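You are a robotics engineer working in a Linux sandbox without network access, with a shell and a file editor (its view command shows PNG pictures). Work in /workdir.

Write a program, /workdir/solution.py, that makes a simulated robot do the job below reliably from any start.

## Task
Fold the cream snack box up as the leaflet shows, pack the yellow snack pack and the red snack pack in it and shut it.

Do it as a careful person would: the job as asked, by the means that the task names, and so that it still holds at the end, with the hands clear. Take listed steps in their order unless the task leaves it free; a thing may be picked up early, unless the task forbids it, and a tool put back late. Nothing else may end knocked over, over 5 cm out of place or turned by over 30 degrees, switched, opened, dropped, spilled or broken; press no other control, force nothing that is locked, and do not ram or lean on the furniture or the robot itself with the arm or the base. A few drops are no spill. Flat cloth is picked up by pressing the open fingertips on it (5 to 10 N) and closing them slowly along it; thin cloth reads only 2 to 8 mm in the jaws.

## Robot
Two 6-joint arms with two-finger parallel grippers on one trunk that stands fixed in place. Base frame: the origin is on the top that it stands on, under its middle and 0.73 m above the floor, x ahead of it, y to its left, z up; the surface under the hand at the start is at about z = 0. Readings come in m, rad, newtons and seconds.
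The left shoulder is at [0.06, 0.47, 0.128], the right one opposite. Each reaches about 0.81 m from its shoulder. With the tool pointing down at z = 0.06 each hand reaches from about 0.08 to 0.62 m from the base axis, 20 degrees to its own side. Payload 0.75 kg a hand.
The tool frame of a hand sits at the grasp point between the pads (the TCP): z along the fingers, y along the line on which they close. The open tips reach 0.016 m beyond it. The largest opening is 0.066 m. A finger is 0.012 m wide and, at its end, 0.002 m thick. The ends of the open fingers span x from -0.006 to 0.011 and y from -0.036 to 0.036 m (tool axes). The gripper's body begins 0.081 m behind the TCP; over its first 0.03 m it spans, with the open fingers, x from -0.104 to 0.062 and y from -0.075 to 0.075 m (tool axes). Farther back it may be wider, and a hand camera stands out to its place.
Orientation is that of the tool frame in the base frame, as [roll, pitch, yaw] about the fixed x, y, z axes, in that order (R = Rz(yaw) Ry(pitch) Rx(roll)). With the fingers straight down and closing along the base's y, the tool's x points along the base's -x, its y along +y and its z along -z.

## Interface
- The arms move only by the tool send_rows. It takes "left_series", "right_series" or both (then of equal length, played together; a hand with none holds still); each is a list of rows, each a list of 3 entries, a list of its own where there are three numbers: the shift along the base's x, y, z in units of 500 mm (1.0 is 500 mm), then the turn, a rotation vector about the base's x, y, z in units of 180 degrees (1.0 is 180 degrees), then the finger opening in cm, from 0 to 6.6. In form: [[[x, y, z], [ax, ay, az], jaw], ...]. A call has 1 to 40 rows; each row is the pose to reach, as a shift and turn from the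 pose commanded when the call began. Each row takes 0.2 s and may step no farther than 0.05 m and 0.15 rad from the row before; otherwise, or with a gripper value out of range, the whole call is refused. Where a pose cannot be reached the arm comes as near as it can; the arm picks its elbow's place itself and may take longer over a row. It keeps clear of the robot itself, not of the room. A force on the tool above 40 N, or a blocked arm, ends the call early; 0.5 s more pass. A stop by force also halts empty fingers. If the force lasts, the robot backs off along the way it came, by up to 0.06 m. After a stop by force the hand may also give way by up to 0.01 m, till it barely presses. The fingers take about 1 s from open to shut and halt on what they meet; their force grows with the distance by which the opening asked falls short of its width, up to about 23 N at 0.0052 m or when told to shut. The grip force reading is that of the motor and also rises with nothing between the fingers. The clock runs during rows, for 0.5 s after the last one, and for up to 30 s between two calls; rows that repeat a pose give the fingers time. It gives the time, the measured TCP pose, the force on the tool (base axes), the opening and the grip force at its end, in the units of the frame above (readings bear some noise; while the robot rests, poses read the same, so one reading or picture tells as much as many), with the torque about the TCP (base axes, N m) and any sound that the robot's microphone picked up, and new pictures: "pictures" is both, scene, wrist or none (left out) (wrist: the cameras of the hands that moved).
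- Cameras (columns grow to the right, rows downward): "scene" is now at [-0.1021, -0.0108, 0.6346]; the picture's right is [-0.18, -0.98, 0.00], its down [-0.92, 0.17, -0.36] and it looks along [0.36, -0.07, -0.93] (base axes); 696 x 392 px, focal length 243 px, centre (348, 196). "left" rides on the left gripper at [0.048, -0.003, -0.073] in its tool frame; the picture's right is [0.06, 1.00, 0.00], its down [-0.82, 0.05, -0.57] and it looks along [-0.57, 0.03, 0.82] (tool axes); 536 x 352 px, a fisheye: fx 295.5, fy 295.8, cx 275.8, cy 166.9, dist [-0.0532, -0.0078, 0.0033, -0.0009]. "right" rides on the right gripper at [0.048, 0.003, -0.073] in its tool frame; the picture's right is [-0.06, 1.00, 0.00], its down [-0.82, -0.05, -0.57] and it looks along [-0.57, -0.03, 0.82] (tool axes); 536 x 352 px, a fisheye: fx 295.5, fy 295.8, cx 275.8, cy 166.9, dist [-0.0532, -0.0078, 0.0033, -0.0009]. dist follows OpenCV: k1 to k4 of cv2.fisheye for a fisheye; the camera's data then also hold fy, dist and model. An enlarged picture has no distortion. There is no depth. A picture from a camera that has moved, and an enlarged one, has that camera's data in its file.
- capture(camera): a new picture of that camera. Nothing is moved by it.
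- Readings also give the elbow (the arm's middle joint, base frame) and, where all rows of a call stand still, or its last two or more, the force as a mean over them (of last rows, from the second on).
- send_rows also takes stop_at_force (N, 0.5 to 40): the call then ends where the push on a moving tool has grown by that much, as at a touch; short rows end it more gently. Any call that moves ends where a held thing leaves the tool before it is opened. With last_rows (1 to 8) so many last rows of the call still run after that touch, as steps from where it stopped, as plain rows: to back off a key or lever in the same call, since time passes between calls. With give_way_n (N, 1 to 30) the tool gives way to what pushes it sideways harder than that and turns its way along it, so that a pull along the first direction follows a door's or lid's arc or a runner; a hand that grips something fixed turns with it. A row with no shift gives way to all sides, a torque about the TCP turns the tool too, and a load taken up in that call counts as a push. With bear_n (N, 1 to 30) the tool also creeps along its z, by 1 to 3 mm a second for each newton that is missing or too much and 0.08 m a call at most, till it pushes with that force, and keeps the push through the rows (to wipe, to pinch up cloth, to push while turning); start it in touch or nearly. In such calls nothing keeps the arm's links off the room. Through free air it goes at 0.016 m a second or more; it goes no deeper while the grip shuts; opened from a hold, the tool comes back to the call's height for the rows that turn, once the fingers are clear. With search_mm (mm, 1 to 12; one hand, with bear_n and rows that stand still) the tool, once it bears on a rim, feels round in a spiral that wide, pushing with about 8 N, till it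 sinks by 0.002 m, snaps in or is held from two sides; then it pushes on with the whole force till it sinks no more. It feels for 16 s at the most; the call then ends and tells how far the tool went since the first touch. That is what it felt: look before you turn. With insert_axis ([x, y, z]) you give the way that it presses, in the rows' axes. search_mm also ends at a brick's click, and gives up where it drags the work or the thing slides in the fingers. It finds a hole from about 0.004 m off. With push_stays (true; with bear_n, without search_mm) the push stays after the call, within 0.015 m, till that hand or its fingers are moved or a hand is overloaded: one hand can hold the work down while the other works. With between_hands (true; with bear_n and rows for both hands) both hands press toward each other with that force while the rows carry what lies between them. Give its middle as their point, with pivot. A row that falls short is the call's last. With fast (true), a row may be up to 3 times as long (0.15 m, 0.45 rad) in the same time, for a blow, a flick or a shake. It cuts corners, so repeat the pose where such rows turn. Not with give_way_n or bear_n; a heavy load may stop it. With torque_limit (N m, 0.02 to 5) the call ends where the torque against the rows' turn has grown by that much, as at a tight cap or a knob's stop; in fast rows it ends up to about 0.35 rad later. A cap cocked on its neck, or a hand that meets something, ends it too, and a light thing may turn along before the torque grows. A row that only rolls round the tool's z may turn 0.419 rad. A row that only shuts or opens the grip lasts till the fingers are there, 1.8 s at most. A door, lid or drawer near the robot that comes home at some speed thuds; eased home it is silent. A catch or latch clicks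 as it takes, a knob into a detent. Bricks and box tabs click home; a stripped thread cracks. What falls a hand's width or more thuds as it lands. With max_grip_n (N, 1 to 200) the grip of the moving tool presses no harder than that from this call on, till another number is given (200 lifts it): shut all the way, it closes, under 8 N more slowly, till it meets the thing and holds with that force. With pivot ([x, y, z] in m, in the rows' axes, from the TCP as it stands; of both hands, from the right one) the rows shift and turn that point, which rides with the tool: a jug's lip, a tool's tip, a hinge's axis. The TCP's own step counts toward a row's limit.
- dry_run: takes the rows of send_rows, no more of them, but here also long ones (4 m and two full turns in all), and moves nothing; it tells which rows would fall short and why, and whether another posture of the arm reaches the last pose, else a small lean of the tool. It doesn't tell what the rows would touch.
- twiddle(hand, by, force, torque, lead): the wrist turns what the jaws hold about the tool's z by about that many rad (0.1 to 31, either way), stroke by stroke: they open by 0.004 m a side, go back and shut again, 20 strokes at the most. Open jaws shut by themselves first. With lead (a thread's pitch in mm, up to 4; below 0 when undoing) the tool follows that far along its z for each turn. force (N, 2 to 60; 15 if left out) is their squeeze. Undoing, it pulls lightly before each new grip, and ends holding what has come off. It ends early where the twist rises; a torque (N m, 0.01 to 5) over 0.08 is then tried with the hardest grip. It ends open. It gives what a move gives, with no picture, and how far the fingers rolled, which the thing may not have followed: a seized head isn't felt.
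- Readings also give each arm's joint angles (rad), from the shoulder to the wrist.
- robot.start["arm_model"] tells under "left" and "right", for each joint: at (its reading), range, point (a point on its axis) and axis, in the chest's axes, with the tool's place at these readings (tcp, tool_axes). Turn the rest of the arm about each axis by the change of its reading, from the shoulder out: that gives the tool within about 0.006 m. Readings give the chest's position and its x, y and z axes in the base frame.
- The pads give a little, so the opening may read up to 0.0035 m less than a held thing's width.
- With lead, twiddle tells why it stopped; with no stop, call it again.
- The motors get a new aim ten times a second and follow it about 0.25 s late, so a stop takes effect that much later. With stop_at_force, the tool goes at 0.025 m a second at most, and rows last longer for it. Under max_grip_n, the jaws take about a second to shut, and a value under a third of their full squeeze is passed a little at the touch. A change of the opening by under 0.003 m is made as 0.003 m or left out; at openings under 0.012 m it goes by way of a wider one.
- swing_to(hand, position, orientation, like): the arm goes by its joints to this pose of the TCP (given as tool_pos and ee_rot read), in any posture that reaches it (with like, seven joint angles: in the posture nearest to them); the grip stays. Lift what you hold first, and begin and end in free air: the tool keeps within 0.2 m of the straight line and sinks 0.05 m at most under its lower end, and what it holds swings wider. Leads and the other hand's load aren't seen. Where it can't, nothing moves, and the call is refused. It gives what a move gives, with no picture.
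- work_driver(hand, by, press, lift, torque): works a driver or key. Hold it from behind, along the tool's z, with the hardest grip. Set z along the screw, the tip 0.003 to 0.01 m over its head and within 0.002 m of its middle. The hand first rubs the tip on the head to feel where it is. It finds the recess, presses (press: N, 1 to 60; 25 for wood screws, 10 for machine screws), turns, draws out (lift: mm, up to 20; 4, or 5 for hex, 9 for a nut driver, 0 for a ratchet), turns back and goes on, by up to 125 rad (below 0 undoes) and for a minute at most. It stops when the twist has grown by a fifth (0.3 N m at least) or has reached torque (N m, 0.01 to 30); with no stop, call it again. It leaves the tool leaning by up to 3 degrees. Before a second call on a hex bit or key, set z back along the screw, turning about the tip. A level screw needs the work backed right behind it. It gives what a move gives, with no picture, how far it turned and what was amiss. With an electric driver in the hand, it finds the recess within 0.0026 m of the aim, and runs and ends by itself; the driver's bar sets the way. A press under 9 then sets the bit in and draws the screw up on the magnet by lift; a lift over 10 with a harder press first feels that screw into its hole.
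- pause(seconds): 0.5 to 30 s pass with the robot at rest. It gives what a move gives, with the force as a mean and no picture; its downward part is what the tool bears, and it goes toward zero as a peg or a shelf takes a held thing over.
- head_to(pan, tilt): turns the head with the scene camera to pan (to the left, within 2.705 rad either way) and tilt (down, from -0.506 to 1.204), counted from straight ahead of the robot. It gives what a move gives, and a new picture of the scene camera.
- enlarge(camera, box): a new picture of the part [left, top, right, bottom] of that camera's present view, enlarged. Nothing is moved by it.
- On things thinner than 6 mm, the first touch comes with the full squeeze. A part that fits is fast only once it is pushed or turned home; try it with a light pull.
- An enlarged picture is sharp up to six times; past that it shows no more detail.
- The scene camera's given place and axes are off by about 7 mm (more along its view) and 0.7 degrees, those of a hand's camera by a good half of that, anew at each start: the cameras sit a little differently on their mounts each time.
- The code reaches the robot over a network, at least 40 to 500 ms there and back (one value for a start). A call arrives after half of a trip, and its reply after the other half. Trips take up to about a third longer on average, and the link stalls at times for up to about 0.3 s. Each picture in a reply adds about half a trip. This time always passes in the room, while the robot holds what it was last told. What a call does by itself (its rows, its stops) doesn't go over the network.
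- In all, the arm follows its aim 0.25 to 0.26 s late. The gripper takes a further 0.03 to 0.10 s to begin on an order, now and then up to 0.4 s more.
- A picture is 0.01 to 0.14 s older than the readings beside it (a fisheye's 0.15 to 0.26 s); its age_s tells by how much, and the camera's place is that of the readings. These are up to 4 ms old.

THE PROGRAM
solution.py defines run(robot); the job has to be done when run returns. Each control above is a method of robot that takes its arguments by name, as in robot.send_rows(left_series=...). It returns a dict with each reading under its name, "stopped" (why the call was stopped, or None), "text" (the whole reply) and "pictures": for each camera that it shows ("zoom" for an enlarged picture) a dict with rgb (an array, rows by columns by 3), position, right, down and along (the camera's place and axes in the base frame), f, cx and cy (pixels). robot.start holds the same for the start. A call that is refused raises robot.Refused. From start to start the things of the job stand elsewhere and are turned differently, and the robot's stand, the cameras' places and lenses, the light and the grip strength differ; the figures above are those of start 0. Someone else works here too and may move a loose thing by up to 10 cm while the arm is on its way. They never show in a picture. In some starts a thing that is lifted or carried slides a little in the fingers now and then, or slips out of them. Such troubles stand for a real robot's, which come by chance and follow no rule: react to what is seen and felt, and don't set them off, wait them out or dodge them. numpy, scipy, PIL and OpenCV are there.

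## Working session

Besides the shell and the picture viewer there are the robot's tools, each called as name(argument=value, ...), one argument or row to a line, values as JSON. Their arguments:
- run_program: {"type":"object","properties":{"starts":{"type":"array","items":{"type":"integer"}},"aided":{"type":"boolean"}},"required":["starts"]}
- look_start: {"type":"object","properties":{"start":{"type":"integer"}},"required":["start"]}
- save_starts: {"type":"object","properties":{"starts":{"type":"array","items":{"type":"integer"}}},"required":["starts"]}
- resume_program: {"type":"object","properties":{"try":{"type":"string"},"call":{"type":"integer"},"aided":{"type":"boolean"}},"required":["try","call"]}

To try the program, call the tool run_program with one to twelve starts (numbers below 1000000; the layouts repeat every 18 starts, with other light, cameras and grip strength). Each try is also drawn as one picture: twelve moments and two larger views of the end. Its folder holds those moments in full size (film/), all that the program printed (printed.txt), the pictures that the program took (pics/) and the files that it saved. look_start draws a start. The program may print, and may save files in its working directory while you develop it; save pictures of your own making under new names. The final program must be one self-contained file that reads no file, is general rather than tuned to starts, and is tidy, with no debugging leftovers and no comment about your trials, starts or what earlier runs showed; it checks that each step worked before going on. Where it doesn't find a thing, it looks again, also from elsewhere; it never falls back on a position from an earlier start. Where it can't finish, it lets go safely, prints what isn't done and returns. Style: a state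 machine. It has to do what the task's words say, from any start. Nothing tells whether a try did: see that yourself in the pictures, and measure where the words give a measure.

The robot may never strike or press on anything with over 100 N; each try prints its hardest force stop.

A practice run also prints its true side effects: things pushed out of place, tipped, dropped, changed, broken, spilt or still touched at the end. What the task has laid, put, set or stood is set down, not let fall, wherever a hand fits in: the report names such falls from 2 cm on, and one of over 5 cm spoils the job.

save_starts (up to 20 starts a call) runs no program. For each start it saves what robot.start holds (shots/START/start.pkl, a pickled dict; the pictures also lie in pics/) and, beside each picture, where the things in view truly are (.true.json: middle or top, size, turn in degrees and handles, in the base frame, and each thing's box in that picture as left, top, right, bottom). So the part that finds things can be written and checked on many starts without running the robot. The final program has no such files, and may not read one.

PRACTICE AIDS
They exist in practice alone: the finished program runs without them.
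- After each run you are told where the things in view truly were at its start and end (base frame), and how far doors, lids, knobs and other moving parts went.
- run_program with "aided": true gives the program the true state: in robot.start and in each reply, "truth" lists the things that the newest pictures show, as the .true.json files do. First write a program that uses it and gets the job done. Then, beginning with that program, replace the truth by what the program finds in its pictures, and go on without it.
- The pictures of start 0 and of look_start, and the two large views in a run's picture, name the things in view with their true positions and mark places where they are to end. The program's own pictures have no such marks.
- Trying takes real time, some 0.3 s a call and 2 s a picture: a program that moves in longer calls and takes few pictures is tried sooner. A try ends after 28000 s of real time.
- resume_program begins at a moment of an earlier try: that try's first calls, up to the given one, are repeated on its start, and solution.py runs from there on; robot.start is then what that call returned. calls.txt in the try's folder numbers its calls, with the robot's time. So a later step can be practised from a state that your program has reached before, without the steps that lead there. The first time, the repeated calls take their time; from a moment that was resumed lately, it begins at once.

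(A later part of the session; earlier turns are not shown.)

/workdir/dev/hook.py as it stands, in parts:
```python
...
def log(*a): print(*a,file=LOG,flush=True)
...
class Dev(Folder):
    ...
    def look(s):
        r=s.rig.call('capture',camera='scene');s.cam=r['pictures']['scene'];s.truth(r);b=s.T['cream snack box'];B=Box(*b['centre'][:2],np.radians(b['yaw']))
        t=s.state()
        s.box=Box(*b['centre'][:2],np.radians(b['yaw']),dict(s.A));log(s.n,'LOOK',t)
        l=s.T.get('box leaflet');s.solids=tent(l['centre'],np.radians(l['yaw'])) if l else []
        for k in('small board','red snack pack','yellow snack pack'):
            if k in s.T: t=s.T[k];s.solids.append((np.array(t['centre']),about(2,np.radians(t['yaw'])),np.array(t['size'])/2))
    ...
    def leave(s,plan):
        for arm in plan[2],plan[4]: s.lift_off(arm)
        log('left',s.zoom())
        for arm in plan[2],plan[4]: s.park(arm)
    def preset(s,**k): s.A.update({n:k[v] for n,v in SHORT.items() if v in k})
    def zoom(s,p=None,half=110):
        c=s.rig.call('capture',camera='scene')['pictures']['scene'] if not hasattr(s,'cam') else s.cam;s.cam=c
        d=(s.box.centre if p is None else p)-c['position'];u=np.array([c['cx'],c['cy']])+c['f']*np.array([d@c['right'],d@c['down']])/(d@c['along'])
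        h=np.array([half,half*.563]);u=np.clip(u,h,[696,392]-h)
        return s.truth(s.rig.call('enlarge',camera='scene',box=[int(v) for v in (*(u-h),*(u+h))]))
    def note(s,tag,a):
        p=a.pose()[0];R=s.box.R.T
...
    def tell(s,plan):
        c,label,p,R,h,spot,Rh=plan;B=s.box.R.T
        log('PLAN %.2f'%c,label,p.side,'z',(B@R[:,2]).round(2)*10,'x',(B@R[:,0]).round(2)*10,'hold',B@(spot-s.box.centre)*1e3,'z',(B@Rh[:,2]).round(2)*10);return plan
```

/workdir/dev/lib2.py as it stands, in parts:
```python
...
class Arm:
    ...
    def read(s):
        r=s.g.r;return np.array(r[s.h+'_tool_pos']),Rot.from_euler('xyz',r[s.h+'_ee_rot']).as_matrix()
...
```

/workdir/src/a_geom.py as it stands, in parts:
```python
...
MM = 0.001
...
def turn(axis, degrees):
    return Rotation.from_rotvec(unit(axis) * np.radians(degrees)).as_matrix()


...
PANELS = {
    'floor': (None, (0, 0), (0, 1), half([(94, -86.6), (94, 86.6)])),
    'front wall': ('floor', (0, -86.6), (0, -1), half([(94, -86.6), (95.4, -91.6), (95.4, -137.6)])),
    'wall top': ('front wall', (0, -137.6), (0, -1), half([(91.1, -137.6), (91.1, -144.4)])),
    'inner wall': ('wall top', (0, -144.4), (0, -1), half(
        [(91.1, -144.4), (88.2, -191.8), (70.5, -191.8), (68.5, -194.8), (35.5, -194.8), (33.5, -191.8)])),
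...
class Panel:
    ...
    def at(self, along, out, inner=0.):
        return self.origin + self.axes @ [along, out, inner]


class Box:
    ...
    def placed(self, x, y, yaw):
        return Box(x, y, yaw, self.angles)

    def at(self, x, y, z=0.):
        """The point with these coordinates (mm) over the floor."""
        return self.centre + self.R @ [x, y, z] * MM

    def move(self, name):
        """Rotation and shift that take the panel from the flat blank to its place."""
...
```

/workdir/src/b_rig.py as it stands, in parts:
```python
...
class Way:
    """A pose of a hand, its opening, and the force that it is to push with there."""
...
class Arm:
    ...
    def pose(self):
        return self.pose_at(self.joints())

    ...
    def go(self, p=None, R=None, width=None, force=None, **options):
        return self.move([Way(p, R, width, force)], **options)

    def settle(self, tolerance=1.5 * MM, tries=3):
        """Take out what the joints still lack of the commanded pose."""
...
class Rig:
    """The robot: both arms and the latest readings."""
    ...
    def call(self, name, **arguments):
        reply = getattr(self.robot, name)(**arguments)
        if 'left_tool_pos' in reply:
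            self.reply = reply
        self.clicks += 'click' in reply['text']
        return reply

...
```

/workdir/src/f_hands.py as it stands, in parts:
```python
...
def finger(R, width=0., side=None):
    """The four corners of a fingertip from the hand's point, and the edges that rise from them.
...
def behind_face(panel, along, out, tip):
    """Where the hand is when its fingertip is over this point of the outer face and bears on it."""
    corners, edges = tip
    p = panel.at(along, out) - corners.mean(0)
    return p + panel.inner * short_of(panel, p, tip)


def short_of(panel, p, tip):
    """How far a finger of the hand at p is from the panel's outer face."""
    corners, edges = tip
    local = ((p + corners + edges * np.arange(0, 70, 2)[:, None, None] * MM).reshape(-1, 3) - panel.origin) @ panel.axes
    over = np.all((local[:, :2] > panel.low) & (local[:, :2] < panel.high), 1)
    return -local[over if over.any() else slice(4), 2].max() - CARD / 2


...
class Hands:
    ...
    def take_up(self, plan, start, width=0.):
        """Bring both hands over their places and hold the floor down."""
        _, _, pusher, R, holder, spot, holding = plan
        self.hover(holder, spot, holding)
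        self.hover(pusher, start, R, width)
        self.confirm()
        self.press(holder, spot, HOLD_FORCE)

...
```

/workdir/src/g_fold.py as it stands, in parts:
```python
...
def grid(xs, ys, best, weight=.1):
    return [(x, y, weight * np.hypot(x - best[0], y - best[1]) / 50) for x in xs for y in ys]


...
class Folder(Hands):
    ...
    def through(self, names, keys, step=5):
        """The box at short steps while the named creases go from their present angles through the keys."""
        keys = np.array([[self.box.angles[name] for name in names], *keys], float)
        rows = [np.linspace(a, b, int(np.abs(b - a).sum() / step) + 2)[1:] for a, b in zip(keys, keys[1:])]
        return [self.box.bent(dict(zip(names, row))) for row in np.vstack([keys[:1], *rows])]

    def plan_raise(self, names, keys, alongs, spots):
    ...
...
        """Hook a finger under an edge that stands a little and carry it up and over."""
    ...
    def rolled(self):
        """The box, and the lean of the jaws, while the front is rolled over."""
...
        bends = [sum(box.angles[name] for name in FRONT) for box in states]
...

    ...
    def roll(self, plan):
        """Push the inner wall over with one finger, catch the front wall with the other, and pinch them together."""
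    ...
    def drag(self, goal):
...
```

```bash
cd /workdir; cat src/g_fold.py; cat dev/hook.py; cat dev/e28.py; cat mk.sh lg.sh
```

```text
# ---------------------------------------------------------------- folding

HOOK, WIDE = .05, .064
FRONT = ['front wall', 'wall top', 'inner wall']


def grid(xs, ys, best, weight=.1):
    return [(x, y, weight * np.hypot(x - best[0], y - best[1]) / 50) for x in xs for y in ys]


def across(outward, leans, best, weight=.15):
    """A family of orientations with the jaws across a crease, cheapest at the best lean."""
    tools, ways = astride(outward, (-44, -32, -18, 0, 18, 32, 44), leans)
    return lambda arm: (tools, .2 * (ways[:, 1] / 45) ** 2 + weight * np.abs(ways[:, 2] - best) / 15)


class Folder(Hands):
    ROWS, PARTS = 8, 2

    def plan_lift(self, shares, angle, alongs, spots):
        """Plan to raise a flat row of panels by its free edge; `shares` tells how the creases part the bend."""
        last = list(shares)[-1]
        states = [self.box.bent({name: share * t for name, share in shares.items()}) for t in (0, angle / 2, angle)]
        outward = states[0][last].out
        strokes = [(along, [(box[last].at(along, box[last].high[1], .004) + outward * (gap - HOOK / 2), box)
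                            for box, gap in zip(states, (.008, 0, 0))], across(outward, (8, 14), 8), HOOK)
                   for along in alongs]
        return self.cast(strokes, self.family(list(shares)[0]), spots)

    @staticmethod
    def family(name):
        return [name] + [n for child in PANELS if PANELS[child][0] == name for n in Folder.family(child)]

    def lift(self, plan, shares, angle, push, tabs=0.):
        """Push a fingertip against the edge of flat card and raise it by friction."""
        _, along, pusher, R, holder, *_ = plan
        last = list(shares)[-1]

        def bent(t):
            return self.box.bent({name: share * t for name, share in shares.items()})[last]

        outward = bent(0).out
        tip = finger(R, HOOK, outward)
        first = behind_edge(bent(0), along, tip, outward, 0., tabs)
        start = (first + outward * 9 * MM) * [1, 1, 0]
        self.take_up(plan, start, HOOK)
        rise = Z * self.press(pusher, start, 6, tip)
        edge = first * [1, 1, 0] + Z * sole(tip)
        self.rig.move({pusher: [Way(edge + outward * 5 * MM + rise, force=-outward * push / 3 - Z * 4),
                                Way(edge + rise, force=-outward * push * .8 - Z * 3),
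                                Way(edge + rise, force=-outward * push - Z * 2)],
                       holder: [Way(force=holder.force + outward * push * t) for t in (.1, .3, .5)]}, step=None)
        self.note('pushed', pusher)
        for part in np.array_split(np.linspace(0, 1, self.ROWS + 1)[1:], self.PARTS):
            pusher.move([Way(behind_edge(bent(t * angle), along, tip, outward, 0., tabs) + edge - first + rise,
                             force=-outward * push) for t in part], step=None)
            self.note('lift%.1f' % (part[-1] * angle), pusher)
        here = pusher.pose()[0]
        self.rig.move({pusher: [Way(here, force=np.zeros(3)), Way(edge + outward * 12 * MM + Z * (here[2] - edge[2]) * .6)],
                       holder: [Way(force=-Z * HOLD_FORCE)]}, step=.01)
        self.leave(plan)

    def plan_ear(self, name, angle=155):
        now = self.box.angles[name]
        side, end, _ = name.split()
        states = [self.box.bent({name: t}) for t in np.linspace(now, angle, 4)]
        strokes = []
        for facing in (8, 22):
            outward = unit(-self.box.bent({name: facing})[name].inner * [1, 1, 0])
            keys = [(box[name].at(0, .042, -gap) * [1, 1, 0] + Z * .018 - outward * WIDE / 2, box)
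                    for box, gap in zip(states, (.014, .008, .014, .02))]
            strokes.append((outward, keys, across(outward, (0, 8, 16), 4), WIDE))
        y = 1 if end == 'front' else -1
        spots = grid([-SIDES[side] * x for x in (-20, 15, 50)], [y * v for v in (-40, 5, 50)], (0, 0), .05)
        return self.cast(strokes, [name, f'{side} side'], spots)

    def fold_ear(self, plan, name, angle):
        """Carry an ear round its upright crease, pushing low so that the side stays as it stands."""
        _, outward, pusher, R, *_ = plan
        now, tip = self.box.angles[name], finger(R, WIDE, outward)

        def way(t, force):
            panel = self.box.bent({name: t})[name]
            up = np.sign(panel.along[2])
            slant = R[:, 2] @ panel.out / -R[2, 2]
            p = behind_face(panel, -up * 13 * MM, np.clip(.042 + .014 * slant, .03, .05), tip)
            return Way(p + Z * max(0, 11 * MM + sole(tip) - p[2]), force=panel.inner * force)

        start = way(now, 0).p - self.box[name].inner * 12 * MM
        self.take_up(plan, start, WIDE)
        pusher.go(start)
        for part in np.array_split(np.linspace(now, angle, 21), self.PARTS):
            pusher.move([way(t, np.interp(t - now, (0, 20, 150), (0, 1.5, 4))) for t in part], step=None)
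            self.note('ear%d' % part[-1], pusher)
        self.rig.call('pause', seconds=5)
        self.note('held', pusher)
        pusher.move([way(t, 0) for t in np.linspace(angle, 60, 10)], step=None)
        self.leave(plan)

    def through(self, names, keys, step=5):
        """The box at short steps while the named creases go from their present angles through the keys."""
        keys = np.array([[self.box.angles[name] for name in names], *keys], float)
        rows = [np.linspace(a, b, int(np.abs(b - a).sum() / step) + 2)[1:] for a, b in zip(keys, keys[1:])]
        return [self.box.bent(dict(zip(names, row))) for row in np.vstack([keys[:1], *rows])]

    def plan_raise(self, names, keys, alongs, spots):
        last, states = names[-1], self.through(names, keys)
        outward = self.box.R @ np.r_[PANELS[last][2], 0]
        picks = [states[i] for i in np.linspace(0, len(states) - 1, 4).astype(int)]
        strokes = [(along, [(box[last].at(along, box[last].high[1] - .01) + outward * (gap - HOOK / 2), box)
                            for box, gap in zip(picks, (.018, .008, .004, 0))], across(outward, (8, 16) if self.box.angles[names[0]] < 20 else (-4, 6, 16), 12), HOOK)
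                   for along in alongs]
        return self.cast(strokes, self.family(names[0]), spots)

    def raise_up(self, plan, names, keys, pushes, hold, short=0., jam=0):
        """Hook a finger under an edge that stands a little and carry it up and over."""
        _, along, pusher, R, holder, *_ = plan
        last, states = names[-1], self.through(names, keys)
        outward = self.box.R @ np.r_[PANELS[last][2], 0]
        tip = finger(R, HOOK, outward)
        edge = self.box[last]
        first = min(edge.at(0, edge.high[1] - short, -CARD / 2)[2], 16 * MM)
        now = sum(self.box.angles[name] for name in names)

        def way(box, load=1.):
            panel, t = box[last], sum(box.angles[name] for name in names)
            p = behind_edge(panel, along, tip, outward, np.interp(t, (45, 75), (first, 16 * MM)), short)
            push = np.interp(t, *pushes)
            force = panel.inner * push * np.interp(t - now, (0, 20), (.25, 1)) - panel.out * np.interp(t, (40, 100), (11, 0))
            return Way(p + rise, force=force * load)

        rise = np.zeros(3)
        start = way(self.box).p + outward * 10 * MM
        self.take_up(plan, start, HOOK)
        if first < 14 * MM:
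            rise = Z * self.press(pusher, start * [1, 1, 0], 5, tip)
            pusher.go(way(self.box).p + outward * 3 * MM, force=-outward * 6 - Z * 4)
        else:
            pusher.go(start)
        self.note('hooked', pusher)
        for part in np.array_split(states, self.PARTS):
            pusher.move([way(box) for box in part], step=None)
            self.note('raise%s' % [int(part[-1].angles[n]) for n in names], pusher)
        if jam:
            goal = way(states[-1])
            pusher.go(force=goal.force * jam / pushes[1][-1])
            for _ in range(10):
                self.note('jam', pusher)
                if (pusher.pose()[0] - goal.p) @ unit(goal.force) > 2 * MM:
                    break
                self.rig.call('pause', seconds=.5)
            pusher.move([goal])
        self.rig.call('pause', seconds=hold)
        self.note('held', pusher)
        back = [states[-1].bent({name: states[-1].angles[name] * t for name in names}) for t in np.linspace(1, .45, 10)]
        pusher.move([way(box, load) for box, load in zip(back, np.linspace(.6, 0, len(back)))], step=None)
        self.leave(plan)

    def rolled(self):
        """The box, and the lean of the jaws, while the front is rolled over."""
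        states = self.through(FRONT, [(91, 20, 18), (90, 75, 20), (90, 90, 30), (90, 90, 68), (90, 72, 108)], 8)
        bends = [sum(box.angles[name] for name in FRONT) for box in states]
        return states, bends, [turn(self.box.R @ X, lean) for lean in np.interp(bends, (185, 212, 240, 270), (18, 0, -17, -14))]

    def plan_roll(self):
        states, _, leans = self.rolled()
        outward = -self.box.R @ Y
        keys = [(states[i]['inner wall'].at(0, .032, -.004) + lean @ outward * half, states[i], lean)
                for i, half in zip(np.linspace(0, len(states) - 1, 4).astype(int), (.04, .028, .018, .008)) for lean in [leans[i]]]
        return self.cast([(None, keys, across(outward, (0,), 0), .04)], FRONT + ['left front ear', 'right front ear'],
                         grid((-40, 0, 40), (20, 55), (0, 40)))

    def roll(self, plan):
        """Push the inner wall over with one finger, catch the front wall with the other, and pinch them together."""
        _, _, pusher, upright, *_ = plan
        outward, ways = -self.box.R @ Y, []
        for box, bend, lean in zip(*self.rolled()):
            R, inner, width = lean @ upright, box['inner wall'], .056
            for _ in range(3 if bend > 170 else 0):
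                p = behind_face(inner, 0, .035, finger(R, width, -outward))
                width -= short_of(box['front wall'], p, finger(R, width, outward))
            width = min(.056, width + np.interp(bend, (170, 200), (.016, 0)))
            force = inner.inner * np.interp(bend, (90, 140, 180), (1, 6, 7))
            force = force * np.interp(bend, (185, 205), (1, 0)) - Z * np.interp(bend, (185, 205, 245, 270), (0, 7, 4, 2))
            ways.append(Way(behind_face(inner, 0, .035, finger(R, width, -outward)), R,
                            width - np.interp(bend, (190, 240), (0, .003)), force))
        start = ways[0].p + outward * 12 * MM
        self.take_up(plan[:3] + (ways[0].R,) + plan[4:], start, .056)
        pusher.go(start)
        for part in np.array_split(np.arange(len(ways)), 9):
            pusher.move([ways[i] for i in part], step=None)
            self.note('roll%d w%d' % (self.rolled()[1][part[-1]], ways[part[-1]].width * 1e3), pusher)
        pusher.go(width=0.)
        self.note('pinch', pusher)
        self.rig.call('pause', seconds=2)
        self.note('wait', pusher)
        pusher.go(force=-Z * 18)
        self.note('down', pusher)
        pusher.go(pusher.pose()[0], force=np.zeros(3))
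        pusher.go(width=.03)
        self.note('open', pusher)
        self.leave(plan)

    def plan_drag(self, goal):
        """Plan to slide the box with a fingertip on each of two panels that lie flat."""
        states = [self.box, self.between(goal, .5), goal]
        flat = {name for name in PANELS if self.box.corners([name])[:, 2].max() < 6 * MM}
        spots = [(x, y) for name, ys in (('inner wall', [-168]), ('floor', [-45, 45]), ('lid', [170, 230]))
                 if name in flat for y in ys for x in (-50, 50)]
        choices = {}
        for arm, spot in itertools.product(self.rig.arms, spots):
            tools, ways = leaning(arm, self.box.at(*spot), rolls=(-80, -40, 0, 40, 80))
            choices[arm, spot] = Choice(arm, [(box.at(*spot, 3), box) for box in states], tools, 0., self.solids, list(flat),
                                        .15 * (ways[:, 0] / 45) ** 2 + .03 * np.abs(ways[:, 2]) / 90, keep=10)
        best = (np.inf,)
        for a, b in itertools.permutations(spots, 2):
            left, right = choices[self.rig.left, a], choices[self.rig.right, b]
            cost, i, j = pair(left, right, together=True)
            cost += .1 * (150 / np.hypot(*np.subtract(a, b))) ** 2
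            if cost < best[0]:
                best = cost, {self.rig.left: (a, left.tools[i]), self.rig.right: (b, right.tools[j])}
        return best

    def between(self, goal, t):
        centre = self.box.centre + (goal.centre - self.box.centre) * t
        return self.box.placed(*centre[:2], self.box.yaw + wrap(goal.yaw - self.box.yaw) * t)

    def drag(self, goal):
        _, grips = self.plan_drag(goal)
        for arm, (spot, R) in grips.items():
            self.hover(arm, self.box.at(*spot, 3), R)
        self.confirm()
        for arm, (spot, R) in grips.items():
            self.press(arm, self.box.at(*spot, 3), 7)
        ways = {}
        n = int(max(np.linalg.norm(goal.at(*spot) - self.box.at(*spot)) for spot, _ in grips.values()) / .008) + 2
        for arm, (spot, _) in grips.items():
            shifts = [self.between(goal, t).at(*spot) - self.box.at(*spot) for t in np.linspace(0, 1, n + 1)]
            ways[arm] = [Way(arm.p + b, force=arm.force + unit(b - a + Z * 1e-9) * 4) for a, b in zip(shifts, shifts[1:])]
        self.rig.move(ways, step=None)
        self.box = goal
        self.rig.move({arm: [Way(arm.pose()[0], force=-Z * 5), Way(force=np.zeros(3)), Way(arm.pose()[0] + Z * HOVER)]
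                       for arm in grips})
        for arm in grips:
            self.park(arm)


# ---- dev hook (truth)
import time as _t
np.set_printoptions(precision=1,suppress=True,linewidth=200)
LOG=open('log.txt','w')
def log(*a): print(*a,file=LOG,flush=True)
SG={'left':np.array([-1,1,1,-1,1,-1]),'right':np.ones(6)}
OFF={'left':np.radians([.62,.48,.05,-3.68,.9,.85]),'right':np.radians([-.7,-.12,.18,1.72,-3.01,-1.4])}
BASE={'left':np.array([-.2,-5.6,-2.3])/1000,'right':np.array([-10.6,.8,.5])/1000}
SHORT={'left side':'LS','right side':'RS','left front ear':'LF','right front ear':'RF','left back ear':'LB','right back ear':'RB','front wall':'F','wall top':'T','inner wall':'I','back wall':'B','lid':'L','lid flap':'P','left lid wing':'LW','right lid wing':'RW'}
def tent(c,yaw):
    R=about(2,yaw);c=np.array([c[0],c[1],.1325])
    return [(c+R@Y*s*.0483,R@turn(X,s*20),np.array([.21,.003,.141])) for s in (1,-1)]
class Dev(Folder):
    YS=(-120,60);HIDE=();n=0;T={};A={}
    def start(s,resumed=False):
        call=s.rig.call
        def counted(name,**k):
            s.n+=1;r=call(name,**k)
            if r.get('stopped'): log('!!',s.n,r['stopped'])
            for l in r['text'].split('\n'):
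                if 'click' in l or 'out of reach' in l or 'thud' in l or 'short' in l: log('TEXT',s.n,l[:200])
            return r
        s.rig.call=counted
        for a in s.rig.arms: a.offset=OFF[a.side]*SG[a.side];a.shift=BASE[a.side];a.forget()
        s.truth(s.rig.robot.start)
        if not resumed: s.truth(s.rig.call('head_to',pan=0,tilt=1.2))
        s.look()
        for a in s.rig.arms: s.park(a)
        s.look()
    def truth(s,r):
        seen={}
        for x in r.get('truth',[]):
            s.T[x['name']]=x
            if 'now' in x: s.A[x['name'][16:]]=seen[x['name'][16:]]=x['now']
        return s.state(seen)
    def state(s,seen=None):
        b=s.T.get('cream snack box');seen=s.A if seen is None else seen
        return ' '.join(('%s%.0f' if abs(seen[k])>10 else '%s%.1f')%(SHORT[k],seen[k]) for k in SHORT if abs(seen.get(k,0))>.3 and SHORT[k] not in s.HIDE)+(' @%d,%d,%d %d/%d'%(*np.array(b['centre'])*1000,b['yaw'],b['tilt']) if b else '')
    def look(s):
        r=s.rig.call('capture',camera='scene');s.cam=r['pictures']['scene'];s.truth(r);b=s.T['cream snack box'];B=Box(*b['centre'][:2],np.radians(b['yaw']))
        t=s.state()
        s.box=Box(*b['centre'][:2],np.radians(b['yaw']),dict(s.A));log(s.n,'LOOK',t)
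        l=s.T.get('box leaflet');s.solids=tent(l['centre'],np.radians(l['yaw'])) if l else []
        for k in('small board','red snack pack','yellow snack pack'):
            if k in s.T: t=s.T[k];s.solids.append((np.array(t['centre']),about(2,np.radians(t['yaw'])),np.array(t['size'])/2))
    def confirm(s): pass
    def leave(s,plan):
        for arm in plan[2],plan[4]: s.lift_off(arm)
        log('left',s.zoom())
        for arm in plan[2],plan[4]: s.park(arm)
    def preset(s,**k): s.A.update({n:k[v] for n,v in SHORT.items() if v in k})
    def zoom(s,p=None,half=110):
        c=s.rig.call('capture',camera='scene')['pictures']['scene'] if not hasattr(s,'cam') else s.cam;s.cam=c
        d=(s.box.centre if p is None else p)-c['position'];u=np.array([c['cx'],c['cy']])+c['f']*np.array([d@c['right'],d@c['down']])/(d@c['along'])
        h=np.array([half,half*.563]);u=np.clip(u,h,[696,392]-h)
        return s.truth(s.rig.call('enlarge',camera='scene',box=[int(v) for v in (*(u-h),*(u+h))]))
    def note(s,tag,a):
        p=a.pose()[0];R=s.box.R.T
        log(s.n,tag,a.side[0],R@(p-s.box.centre)*1e3,'e',R@(p-a.p)*1e3,'F',R@-a.felt(),'w%.0f g%.0f'%(a.opening()*1e3,s.rig.reply[a.side+'_gripper_force']),s.zoom())
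    def tell(s,plan):
        c,label,p,R,h,spot,Rh=plan;B=s.box.R.T
        log('PLAN %.2f'%c,label,p.side,'z',(B@R[:,2]).round(2)*10,'x',(B@R[:,0]).round(2)*10,'hold',B@(spot-s.box.centre)*1e3,'z',(B@Rh[:,2]).round(2)*10);return plan
def run(robot):
    f=Dev(Rig(robot));f.preset(LS=88,RS=90,LF=94,RF=94,LB=88,RB=86,F=49,T=2.5,I=6.4);f.start(True)
    f.HIDE='LB RB LF RF LS RS'.split()
    plan=f.tell(f.plan_roll());_,_,pusher,upright,holder,*_=plan
    outward,ways=-f.box.R@Y,[];S=list(zip(*f.rolled()))
    for box,bend,lean in S:
        R,inner,width=lean@upright,box['inner wall'],.056;r=np.interp(bend,(190,240),(.035,.041))
        for _ in range(3 if bend>170 else 0):
            p=behind_face(inner,0,r,finger(R,width,-outward));width-=short_of(box['front wall'],p,finger(R,width,outward))
        width=min(.056,width+np.interp(bend,(170,200),(.016,0)))
        force=inner.inner*np.interp(bend,(90,140,180),(1,6,7))*np.interp(bend,(185,205),(1,0))-Z*np.interp(bend,(185,205,245),(0,8,11))
        ways.append(Way(behind_face(inner,0,r,finger(R,width,-outward)),R,width,force))
    start=ways[0].p+outward*.012
    f.take_up(plan[:3]+(ways[0].R,)+plan[4:],start,.056);pusher.go(start)
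    n=max(i for i,s in enumerate(S) if s[1]<246)
    pusher.move(ways[:n+1],step=None);f.note('roll',pusher)
    pusher.settle();f.note('settled',pusher)
    pusher.bias[:]=0;pusher.go(pusher.pose()[0],force=-Z*3);f.note('eased',pusher)
    pusher.go(width=0.);f.rig.call('pause',seconds=1);f.note('pinch',pusher)
    R0=pusher.R
    for k in (3,6,9,12,15):
        p=pusher.pose()[0];pusher.go(p+outward*.002,turn(f.box.R@X,k)@R0);f.note('tilt%d'%k,pusher)
    for k in (5,-3):
        p=pusher.pose()[0];pusher.go(p,turn(f.box.R@X,k)@R0,force=-Z*10);f.note('back%d'%k,pusher)
    pusher.go(pusher.pose()[0],force=np.zeros(3));pusher.go(width=.03);f.note('open',pusher)
    f.leave(plan)
#!/bin/bash
cd /workdir; cat src/[a-y]_*.py dev/hook.py dev/$1.py > solution.py
#!/bin/bash
cd /workdir; R=${R:-$(ls -d runs/* | sort -V | tail -1)}; sed -E 's/ +/ /g; s/\[ /[/g; s/ \]/]/g' $R/log.txt | cut -c1-${W:-200} | tail -${N:-70}; tail -${P:-6} $R/printed.txt | cut -c1-200
```

```bash
cd /workdir; N=30 ./lg.sh; ls runs/051_start6 runs/051_start6/pics | head -40; ls pics | head -50
```

```text
1 LOOK LS88 RS90 LF94 RF94 LB88 RB86 F49 T2.5 I6.4 @199,-188,2 167/0
6 LOOK LS88 RS90 LF94 RF94 LB88 RB86 F49 T2.5 I6.4 @199,-188,2 167/0
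PLAN 1.66 None left z [-5.3 0. -8.5] x [-8.5 0. 5.3] hold [0. 55. 3.] z [1.8 -1.9 -9.7]
13 roll l [9.4 -77. 16.5] e [9.4 -2.2 -8.4] F [-0.9 3.7 4.3] w40 g4 F89 T96 I58 B2.3 @196,-184,5 169/2
17 settled l [4.4 -83.6 22.1] e [4.4 -8.8 -2.8] F [-2.5 2.4 -7.3] w40 g2 F89 T97 I62 @197,-183,2 169/0
19 eased l [6.9 -81.7 17.8] e [2.4 1.9 -4.3] F [2.1 -6.9 -0.2] w39 g1 F88 T95 I54 @197,-183,2 169/0
22 pinch l [5.7 -86.2 23.9] e [1.3 -2.6 1.8] F [-1.3 2.8 -1.6] w14 g23 F90 T70 I110 @197,-184,1 169/0
24 tilt3 l [5.7 -85.8 23.9] e [-0. 2.4 0.] F [2.8 -6.7 -0.8] w12 g23 F90 T70 I110 @197,-184,1 169/0
26 tilt6 l [5.7 -85.3 23.6] e [-0. 2.5 -0.4] F [3.6 -7.5 -0.6] w11 g23 F90 T69 I111 @197,-184,1 169/0
28 tilt9 l [5.7 -85. 23.4] e [0. 2.2 -0.1] F [3.5 -7.5 -1.] w10 g23 F90 T69 I111 @197,-184,1 169/0
30 tilt12 l [5.7 -84.7 23.2] e [0. 2.3 -0.2] F [2.7 -8. -0.8] w9 g23 F90 T68 I112 @197,-184,1 169/0
32 tilt15 l [5.6 -84.6 22.8] e [-0.1 2.1 -0.4] F [4.8 -10. -0.5] w8 g23 F90 T68 I112 @197,-184,1 169/0
TEXT 34 heard: click, click
34 back5 l [6. -85.7 22.1] e [0.4 -1.1 -0.7] F [-3.4 8.4 -10.] w11 g23 F90 T80 I100 @197,-184,1 169/0
36 back-3 l [4.7 -82.7 26.8] e [-1.3 2.9 4.7] F [1.7 -2.1 -4.9] w16 g23 F90 T80 I100 @197,-184,1 169/0
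!! 38 stopped in row 2 (right hand): the force on the tool passed its limit at 43 N (the readings are from after the stop); the commanded pose is now the measured one
  File "solution.py", line 269, in move
    return self.rig.move({self: ways}, **options)
           ~~~~~~~~~~~~~^^^^^^^^^^^^^^^^^^^^^^^^^
  File "solution.py", line 326, in move
    raise Retry(reply['stopped'] or 'a pose was out of reach')
<run_path>.Retry: stopped in row 2 (right hand): the force on the tool passed its limit at 43 N (the readings are from after the stop); the commanded pose is now the measured one
runs/051_start6:
calls.txt
film
film.png
log.txt
pics
printed.txt
solution.py

runs/051_start6/pics:
482_scene.json
482_scene.png
483_scene.json
483_scene.png
488_scene.json
488_scene.png
496_zoom.json
496_zoom.png
500_zoom.json
500_zoom.png
502_zoom.json
502_zoom.png
505_zoom.json
505_zoom.png
507_zoom.json
507_zoom.png
509_zoom.json
509_zoom.png
511_zoom.json
511_zoom.png
513_zoom.json
513_zoom.png
515_zoom.json
515_zoom.png
517_zoom.json
517_zoom.png
519_zoom.json
519_zoom.png
a.png
leaf.png
sheet0.png
sheet1.png
sheet2.png
```

```bash
cd /workdir; python - <<'E'
s=open('dev/e28.py').read()
i=s.index("    R0=pusher.R")
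s=s[:i]+'''    pusher.go(pusher.pose()[0]+outward*.002,upright);f.note('upright',pusher)
    for F in (8,14):
        pusher.go(pusher.pose()[0],force=-Z*F);f.note('down%d'%F,pusher)
    if not f.rig.clicks:
        pusher.go(pusher.pose()[0],turn(f.box.R@X,-10)@upright,force=-Z*10);f.note('tilt',pusher)
    pusher.go(width=.03);f.note('open',pusher)
    f.leave(plan);f.look()
    f.rig.call('pause',seconds=10);log(f.zoom(half=60))
'''
open('dev/e29.py','w').write(s)
E
./mk.sh e29
```

```text
(no output)
```

resume_program(
  try="049_start6",
  call=425,
  aided=true,
)

```text
start 6: the program ran to its end; ended at 926 s after 44 calls; force stops 0; side effects: none; picture: runs/052_start6/film.png
truly, at the start (base frame, m): cream snack box middle [0.135, -0.14, 0.002], turned -180.0 degrees; yellow snack pack middle [0.164, 0.227, 0.02], turned -94.0 degrees; cream snack box inside top [0.135, -0.142, 0.003], turned -180.0 degrees; red snack pack middle [0.16, 0.133, 0.02], turned -90.0 degrees; box leaflet middle [0.461, -0.215, 0.133], turned -86.0 degrees; cream snack box left side middle [0.255, -0.139, 0.002], turned to 0.0 degrees (shut 90.0, open 0.0); cream snack box left back ear middle [0.255, -0.251, 0.002], turned to 0.0 degrees (shut 90.0, open 0.0); cream snack box left front ear middle [0.254, -0.027, 0.002], turned to -0.0 degrees (shut 90.0, open 0.0); small board middle [0.162, 0.18, 0.005], turned -92.0 degrees; cream snack box back wall middle [0.135, -0.252, 0.002], turned to -0.0 degrees (shut 90.0, open 0.0); cream snack box front wall middle [0.135, -0.028, 0.002], turned to -0.0 degrees (shut 90.0, open 0.0); cream snack box inner wall middle [0.134, 0.03, 0.002], turned to -0.0 degrees (shut 90.0, open 0.0); cream snack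 box left lid wing middle [0.245, -0.362, 0.002], turned to 0.0 degrees (shut 90.0, open 0.0); cream snack box wall top middle [0.135, 0.001, 0.002], turned to -0.0 degrees (shut 90.0, open 0.0); cream snack box lid middle [0.136, -0.359, 0.002], turned to 0.0 degrees (shut 90.0, open 0.0); cream snack box right side middle [0.015, -0.14, 0.002], turned to 0.0 degrees (shut 90.0, open 0.0)
truly, at the end (base frame, m): cream snack box middle [0.198, -0.186, 0.002], turned 168.0 degrees; yellow snack pack middle [0.164, 0.227, 0.02], turned -94.0 degrees; cream snack box inside top [0.197, -0.188, 0.003], turned 168.0 degrees; red snack pack middle [0.16, 0.133, 0.02], turned -90.0 degrees; cream snack box left lid wing middle [0.259, -0.426, 0.002], turned to 0.1 degrees (shut 90.0, open 0.0); box leaflet middle [0.461, -0.215, 0.133], turned -86.0 degrees; cream snack box left back ear middle [0.245, -0.282, 0.027], turned to 88.3 degrees (shut 90.0, open 0.0); cream snack box lid middle [0.153, -0.401, 0.002], turned to -0.1 degrees (shut 90.0, open 0.0); cream snack box left side middle [0.29, -0.206, 0.027], turned to 89.6 degrees (shut 90.0, open 0.0); cream snack box lid flap middle [0.131, -0.501, 0.002], turned to 0.2 degrees (shut 90.0, open 0.0); cream snack box back wall middle [0.175, -0.296, 0.002], turned to 0.1 degrees (shut 90.0, open 0.0); cream snack box right back ear middle [0.117, -0.256, 0.027], turned to 85.8 degrees (shut 90.0, open 0.0)
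truly, parts that move: cream snack box left side turns from 90 (shut) to 0 (open) degrees: 0 at the start, 0 to 90.9 on the way, 89.6 at the end; cream snack box left back ear turns from 90 (shut) to 0 (open) degrees: 0 at the start, 0 to 88.4 on the way, 88.3 at the end; cream snack box left front ear turns from 90 (shut) to 0 (open) degrees: -0 at the start, -0 to 94.2 on the way, 89.6 at the end; cream snack box back wall turns from 90 (shut) to 0 (open) degrees: -0 at the start, -0 to 0.3 on the way, 0.1 at the end; cream snack box front wall turns from 90 (shut) to 0 (open) degrees: -0 at the start, -0 to 90.6 on the way, 89.5 at the end; cream snack box inner wall turns from 90 (shut) to 0 (open) degrees: -0 at the start, -0 to 113.8 on the way, 99.4 at the end; cream snack box left lid wing turns from 90 (shut) to 0 (open) degrees: 0 at the start, 0 to 0.1 on the way, 0.1 at the end; cream snack box wall top turns from 90 (shut) to 0 (open) degrees: -0 at the start, -0 to 97.2 on the way, 79.6 at the end
```

```bash
cd /workdir; N=30 ./lg.sh
```

```text
1 LOOK LS88 RS90 LF94 RF94 LB88 RB86 F49 T2.5 I6.4 @199,-188,2 167/0
6 LOOK LS88 RS90 LF94 RF94 LB88 RB86 F49 T2.5 I6.4 @199,-188,2 167/0
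PLAN 1.66 None left z [-5.3 0. -8.5] x [-8.5 0. 5.3] hold [0. 55. 3.] z [1.8 -1.9 -9.7]
13 roll l [8. -74.3 38.5] e [8. 0.5 13.6] F [-2. 3.9 -5.3] w40 g1 F87 T87 I48 @197,-185,2 169/0
17 settled l [5.4 -83.6 27.7] e [5.4 -8.8 2.8] F [-3.9 8.1 -2.1] w40 g2 F89 T97 I62 @197,-185,2 169/0
19 eased l [8.1 -79.7 28.8] e [2.8 3.9 1.1] F [1.8 -6.4 -0.3] w40 g1 F88 T95 I54 @197,-185,2 169/0
22 pinch l [10.3 -80.8 30.] e [4.9 2.8 2.3] F [1. 0.6 -0.8] w21 g23 F91 T80 I84 @197,-185,2 169/0
24 upright l [7.9 -82.4 31.4] e [-2.4 0.4 1.4] F [2.7 -5.9 -2.9] w8 g23 F90 T66 I114 @198,-186,1 168/0
26 down8 l [8. -82.4 31.2] e [0.2 0. -0.2] F [-0.4 1.8 -3.8] w8 g23 F90 T66 I114 @198,-186,1 168/0
28 down14 l [8. -82.2 31.1] e [-0. 0.2 -0.1] F [-0.2 0.1 -11.2] w8 g23 F90 T66 I114 @198,-186,1 168/0
TEXT 30 heard: click, click
30 tilt l [8. -83.1 30.4] e [0. -1. -0.7] F [-1.9 6.2 -11.6] w10 g23 F90 T80 I100 @198,-186,1 168/0
32 open l [11.1 -87. 13.2] e [3.1 -4.8 -17.9] F [-1.6 5.5 -0.2] w30 g0 F90 T80 I99 @198,-186,1 168/0
left F90 T80 I99 @198,-186,2 168/0
42 LOOK F90 T80 I99 @198,-186,2 168/0
 @198,-186,2 168/0
```

View /workdir/pics/leaf.png

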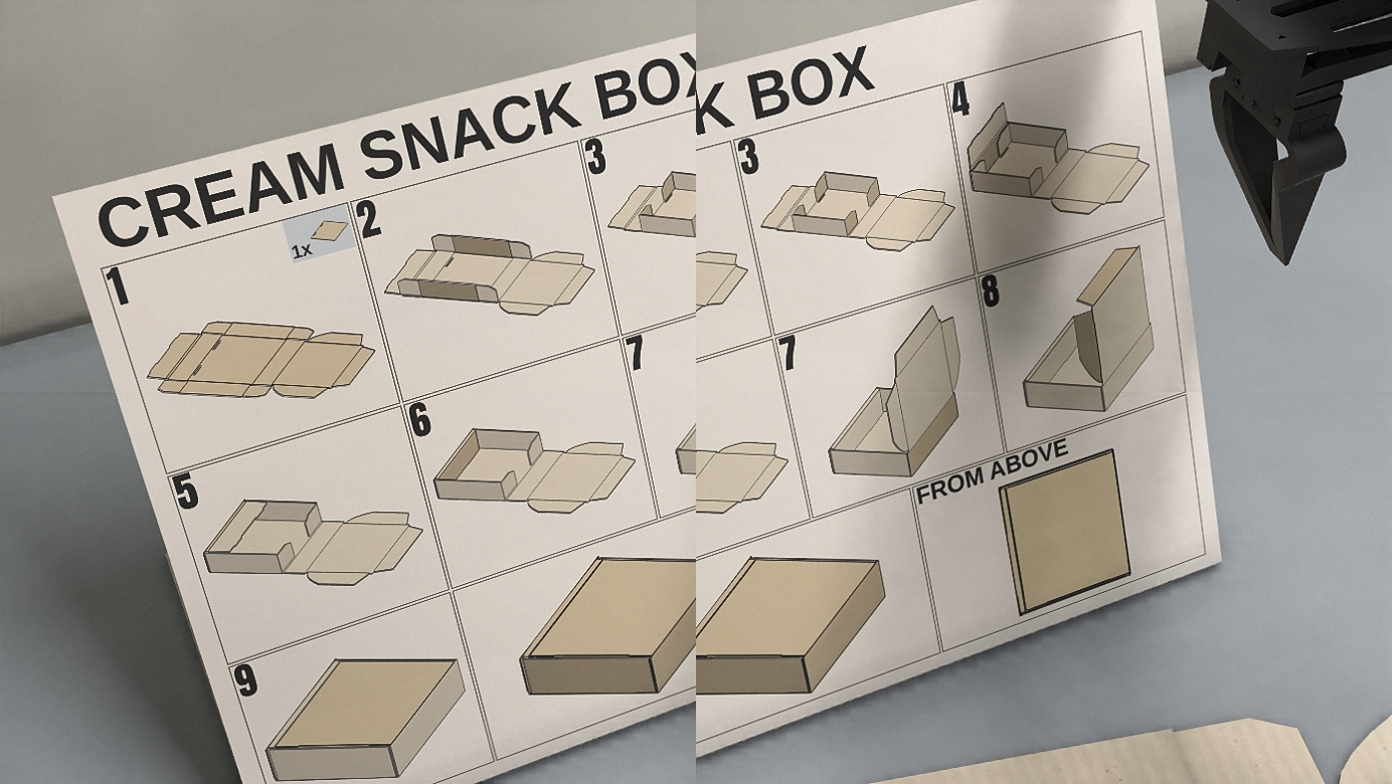

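View /workdir/runs/052_start6/film.png

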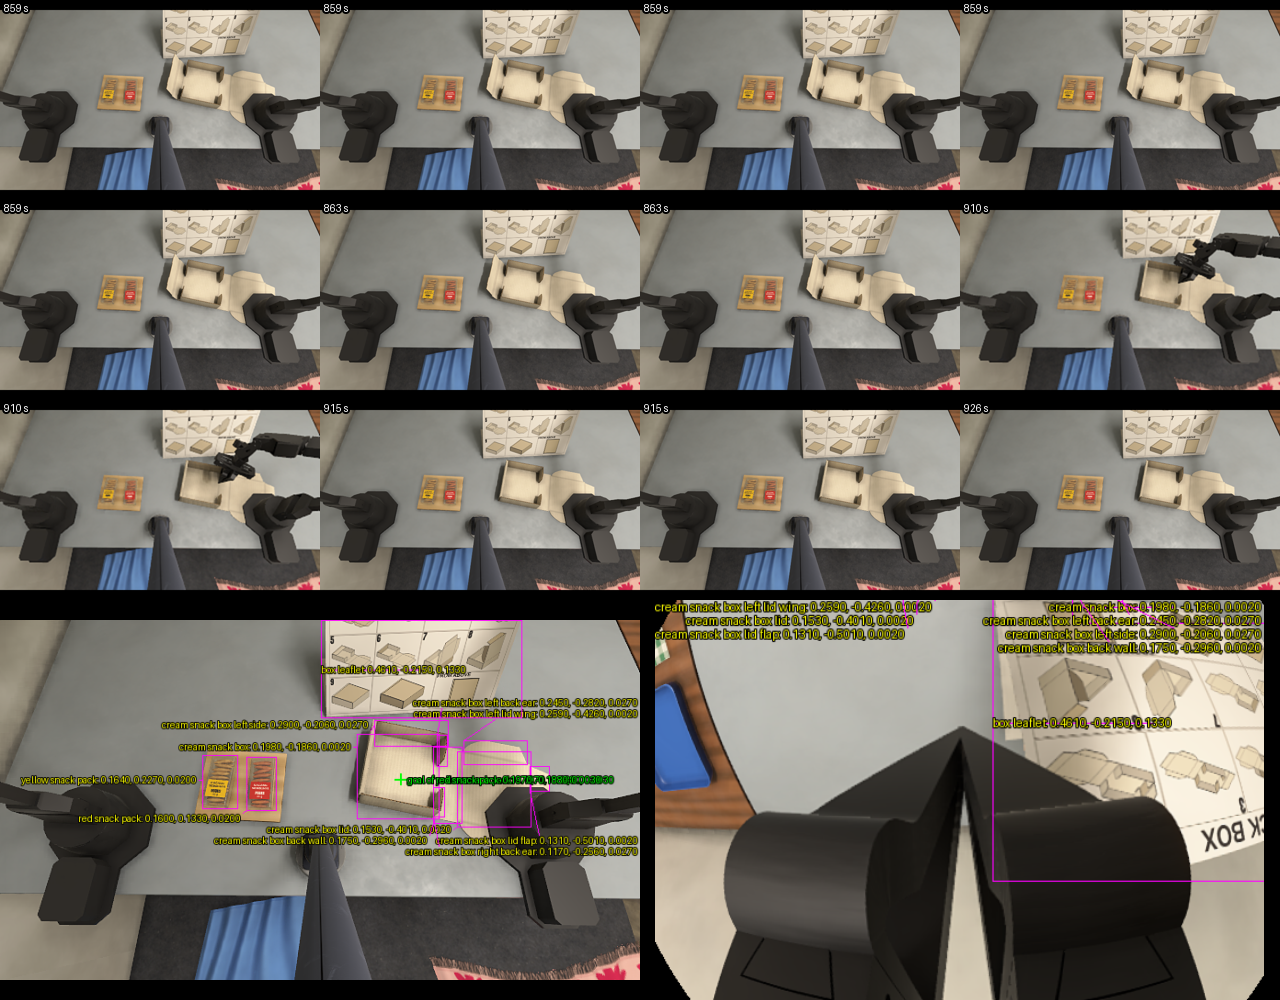

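```bash
cd /workdir; tail -3 runs/052_start6/calls.txt
python - <<'E'
s=open('src/g_fold.py').read()
a=s.index("    def roll(self, plan):");b=s.index("    def plan_drag")
s=s[:a]+'''    def roll(self, plan):
        """Push the inner wall over with one finger, catch the front wall with the other, and pinch them together."""
        _, _, pusher, upright, *_ = plan
        outward, ways = -self.box.R @ Y, []
        for box, bend, lean in zip(*self.rolled()):
            R, inner, width, reach = lean @ upright, box['inner wall'], .056, np.interp(bend, (190, 240), (.035, .041))
            for _ in range(3 if bend > 170 else 0):
                p = behind_face(inner, 0, reach, finger(R, width, -outward))
                width -= short_of(box['front wall'], p, finger(R, width, outward))
            width = min(.056, width + np.interp(bend, (170, 200), (.016, 0)))
            force = inner.inner * np.interp(bend, (90, 140, 185, 205), (1, 6, 7, 0)) - Z * np.interp(bend, (185, 205), (0, 8))
            ways.append(Way(behind_face(inner, 0, reach, finger(R, width, -outward)), R, width, force))
        start = ways[0].p + outward * 12 * MM
        self.take_up(plan[:3] + (ways[0].R,) + plan[4:], start, .056)
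        pusher.go(start)
        pusher.move(ways, step=None)
        self.note('roll', pusher)
        pusher.settle()
        pusher.bias = np.zeros(6)
        pusher.go(pusher.pose()[0], force=-Z * 3)
        self.note('eased', pusher)
        pusher.go(width=0.)
        self.rig.call('pause', seconds=1)
        self.note('pinch', pusher)
        clicks = self.rig.clicks
        for lean in 10, 15:
            if self.rig.clicks == clicks:
                pusher.go(pusher.pose()[0] + outward * 2 * MM, upright, force=-Z * 3)
                pusher.go(pusher.pose()[0], turn(self.box.R @ X, -lean) @ upright, force=-Z * 10)
                self.note('rocked', pusher)
        pusher.go(force=np.zeros(3), width=.03)
        self.leave(plan)

'''+s[b:]
s=s.replace("(90, 90, 30), (90, 90, 68), (90, 72, 108)], 8)","(90, 90, 30), (90, 90, 62)], 8)").replace("(185, 212, 240, 270), (18, 0, -17, -14)","(185, 212, 240), (18, 0, -17)").replace("(.04, .028, .018, .008)","(.04, .028, .022, .016)")
s=s.replace("def raise_up(self, plan, names, keys, pushes, hold, short=0., jam=0):","def raise_up(self, plan, names, keys, pushes, hold, short=0., jam=0, step=5, edgewise=11):")
s=s.replace('''        last, states = names[-1], self.through(names, keys)
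        outward = self.box.R @ np.r_[PANELS[last][2], 0]
        tip =''','''        last, states = names[-1], self.through(names, keys, step)
        outward = self.box.R @ np.r_[PANELS[last][2], 0]
        tip =''').replace("(40, 100), (11, 0))","(40, 100), (edgewise, 0))")
open('src/g_fold.py','w').write(s)
E
cat > dev/e30.py <<'E'
def run(robot):
    f=Dev(Rig(robot));f.preset(LS=90,RS=90,LF=90,RF=90,LB=88,RB=86,F=90,T=80,I=99);f.start(True)
    f.HIDE='LB RB LF RF LS RS F T I'.split()
    f.drag(f.box.placed(.22,-.06,np.radians(183)));f.look();f.zoom(f.box.at(0,230));f.look()
    names=['back wall','lid','lid flap'];keys=[(20,8,0),(92,14,0),(92,45,0)]
    plan=f.tell(f.plan_raise(names,keys,(0,-.04,.04),grid((-30,0,30),(-50,-10),(0,-10))))
    f.PARTS=8
    f.raise_up(plan,names,keys,((0,100),(1.5,2)),3,step=2,edgewise=8);f.look()
E
./mk.sh e30
```

```text
467 915.4 s capture
468 925.9 s pause
469 926.0 s enlarge
```

resume_program(
  try="052_start6",
  call=469,
  aided=true,
)

```text
start 6: the program ran to its end; ended at 1019 s after 57 calls; force stops 0; side effects: none; picture: runs/053_start6/film.png
truly, at the start (base frame, m): cream snack box middle [0.135, -0.14, 0.002], turned -180.0 degrees; yellow snack pack middle [0.164, 0.227, 0.02], turned -94.0 degrees; cream snack box inside top [0.135, -0.142, 0.003], turned -180.0 degrees; red snack pack middle [0.16, 0.133, 0.02], turned -90.0 degrees; box leaflet middle [0.461, -0.215, 0.133], turned -86.0 degrees; cream snack box left side middle [0.255, -0.139, 0.002], turned to 0.0 degrees (shut 90.0, open 0.0); cream snack box left back ear middle [0.255, -0.251, 0.002], turned to 0.0 degrees (shut 90.0, open 0.0); cream snack box left front ear middle [0.254, -0.027, 0.002], turned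 to -0.0 degrees (shut 90.0, open 0.0); small board middle [0.162, 0.18, 0.005], turned -92.0 degrees; cream snack box back wall middle [0.135, -0.252, 0.002], turned to -0.0 degrees (shut 90.0, open 0.0); cream snack box front wall middle [0.135, -0.028, 0.002], turned to -0.0 degrees (shut 90.0, open 0.0); cream snack box inner wall middle [0.134, 0.03, 0.002], turned to -0.0 degrees (shut 90.0, open 0.0); cream snack box left lid wing middle [0.245, -0.362, 0.002], turned to 0.0 degrees (shut 90.0, open 0.0); cream snack box wall top middle [0.135, 0.001, 0.002], turned to -0.0 degrees (shut 90.0, open 0.0); cream snack box lid middle [0.136, -0.359, 0.002], turned to 0.0 degrees (shut 90.0, open 0.0); cream snack box right side middle [0.015, -0.14, 0.002], turned to 0.0 degrees (shut 90.0, open 0.0)
truly, at the end (base frame, m): cream snack box middle [0.229, -0.065, 0.002], turned -180.0 degrees; yellow snack pack middle [0.164, 0.227, 0.02], turned -94.0 degrees; cream snack box inside top [0.229, -0.067, 0.003], turned -180.0 degrees; red snack pack middle [0.16, 0.133, 0.02], turned -90.0 degrees; box leaflet middle [0.461, -0.215, 0.133], turned -86.0 degrees; cream snack box lid flap middle [0.231, -0.387, 0.002], turned to 0.9 degrees (shut 90.0, open 0.0); cream snack box left lid wing middle [0.34, -0.287, 0.002], turned to 0.7 degrees (shut 90.0, open 0.0); cream snack box lid middle [0.23, -0.285, 0.002], turned to -0.2 degrees (shut 90.0, open 0.0); cream snack box left back ear middle [0.295, -0.149, 0.027], turned to 88.0 degrees (shut 90.0, open 0.0); cream snack box right lid wing middle [0.121, -0.289, 0.002], turned to 0.5 degrees (shut 90.0, open 0.0)
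truly, parts that move: cream snack box left side turns from 90 (shut) to 0 (open) degrees: 0 at the start, 0 to 90.9 on the way, 89.6 at the end; cream snack box left back ear turns from 90 (shut) to 0 (open) degrees: 0 at the start, 0 to 88.4 on the way, 88 at the end; cream snack box left front ear turns from 90 (shut) to 0 (open) degrees: -0 at the start, -0 to 94.2 on the way, 89.6 at the end; cream snack box back wall turns from 90 (shut) to 0 (open) degrees: -0 at the start, -0 to 7.5 on the way, 0.2 at the end; cream snack box front wall turns from 90 (shut) to 0 (open) degrees: -0 at the start, -0 to 90.6 on the way, 89.5 at the end; cream snack box inner wall turns from 90 (shut) to 0 (open) degrees: -0 at the start, -0 to 113.8 on the way, 99.4 at the end; cream snack box left lid wing turns from 90 (shut) to 0 (open) degrees: 0 at the start, 0 to 0.7 on the way, 0.7 at the end; cream snack box wall top turns from 90 (shut) to 0 (open) degrees: -0 at the start, -0 to 97.2 on the way, 79.7 at the end
```

```bash
cd /workdir; N=30 ./lg.sh
```

```text
1 LOOK LS90 RS90 LF90 RF90 LB88 RB86 F90 T80 I99 @198,-186,2 168/0
6 LOOK LS90 RS90 LF90 RF90 LB88 RB86 F90 T80 I99 @198,-186,2 168/0
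19 LOOK P0.5 LW0.7 RW0.6 @229,-66,2 -180/0
21 LOOK P0.5 LW0.7 RW0.6 @229,-66,2 -180/0
PLAN 0.64 0.04 right z [3.1 -2.6 -9.1] x [9.5 0.9 3.] hold [-30. -10. 3.] z [0.8 4.9 -8.7]
28 hooked r [45.3 329.2 8.5] e [-0.4 5.9 0.7] F [-4.1 -16.3 -16.5] w52 g5 P0.5 RW0.6 @229,-66,2 -180/0
30 raise[10, 4, 0] r [45.2 310.8 70.8] e [-0.5 -1.9 0.9] F [-0. -3.6 1.] w51 g1 B7.5 L8.0 P1.0 RW0.5 @229,-66,2 -180/0
32 raise[23, 8, 0] r [46.3 282.3 137.6] e [0.6 -3.3 1.2] F [-0.4 -0.9 0.7] w50 g0 P1.0 @229,-66,2 -180/0
34 raise[39, 9, 0] r [47.7 234.3 194.2] e [2. -2.4 -0.1] F [-0.5 -0.9 1.3] w50 g0 RW0.5 @229,-66,2 -180/0
36 raise[56, 11, 0] r [46.9 168.6 228.] e [1.1 -1. -1.2] F [-1.3 -1.9 1.2] w50 g0 @229,-66,2 -180/0
38 raise[72, 12, 0] r [47.4 98. 246.1] e [1.7 -0.9 -0.4] F [-0.9 -3.1 2.3] w50 g0 @229,-66,2 -180/0
40 raise[88, 13, 0] r [45.7 26.4 246.7] e [-0. -0.5 0.7] F [-2. -1.5 1.1] w50 g0 @229,-66,2 -180/0
42 raise[92, 27, 0] r [45.8 -30.8 225.9] e [0.1 -0.5 -0.1] F [-1.3 -3.5 0.1] w50 g0 @229,-66,2 -180/0
44 raise[92, 45, 0] r [44. -75.5 189.3] e [-1.8 0.2 -1.4] F [-1.8 -3.9 1.7] w50 g0 @229,-66,2 -180/0
46 held r [43.8 -76.6 189.3] e [-1.9 -0.9 -1.4] F [-1.4 -2.7 0.5] w50 g0 @229,-66,2 -180/0
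left @229,-65,2 -180/0
57 LOOK P0.9 LW0.7 RW0.5 @229,-65,2 -180/0
```

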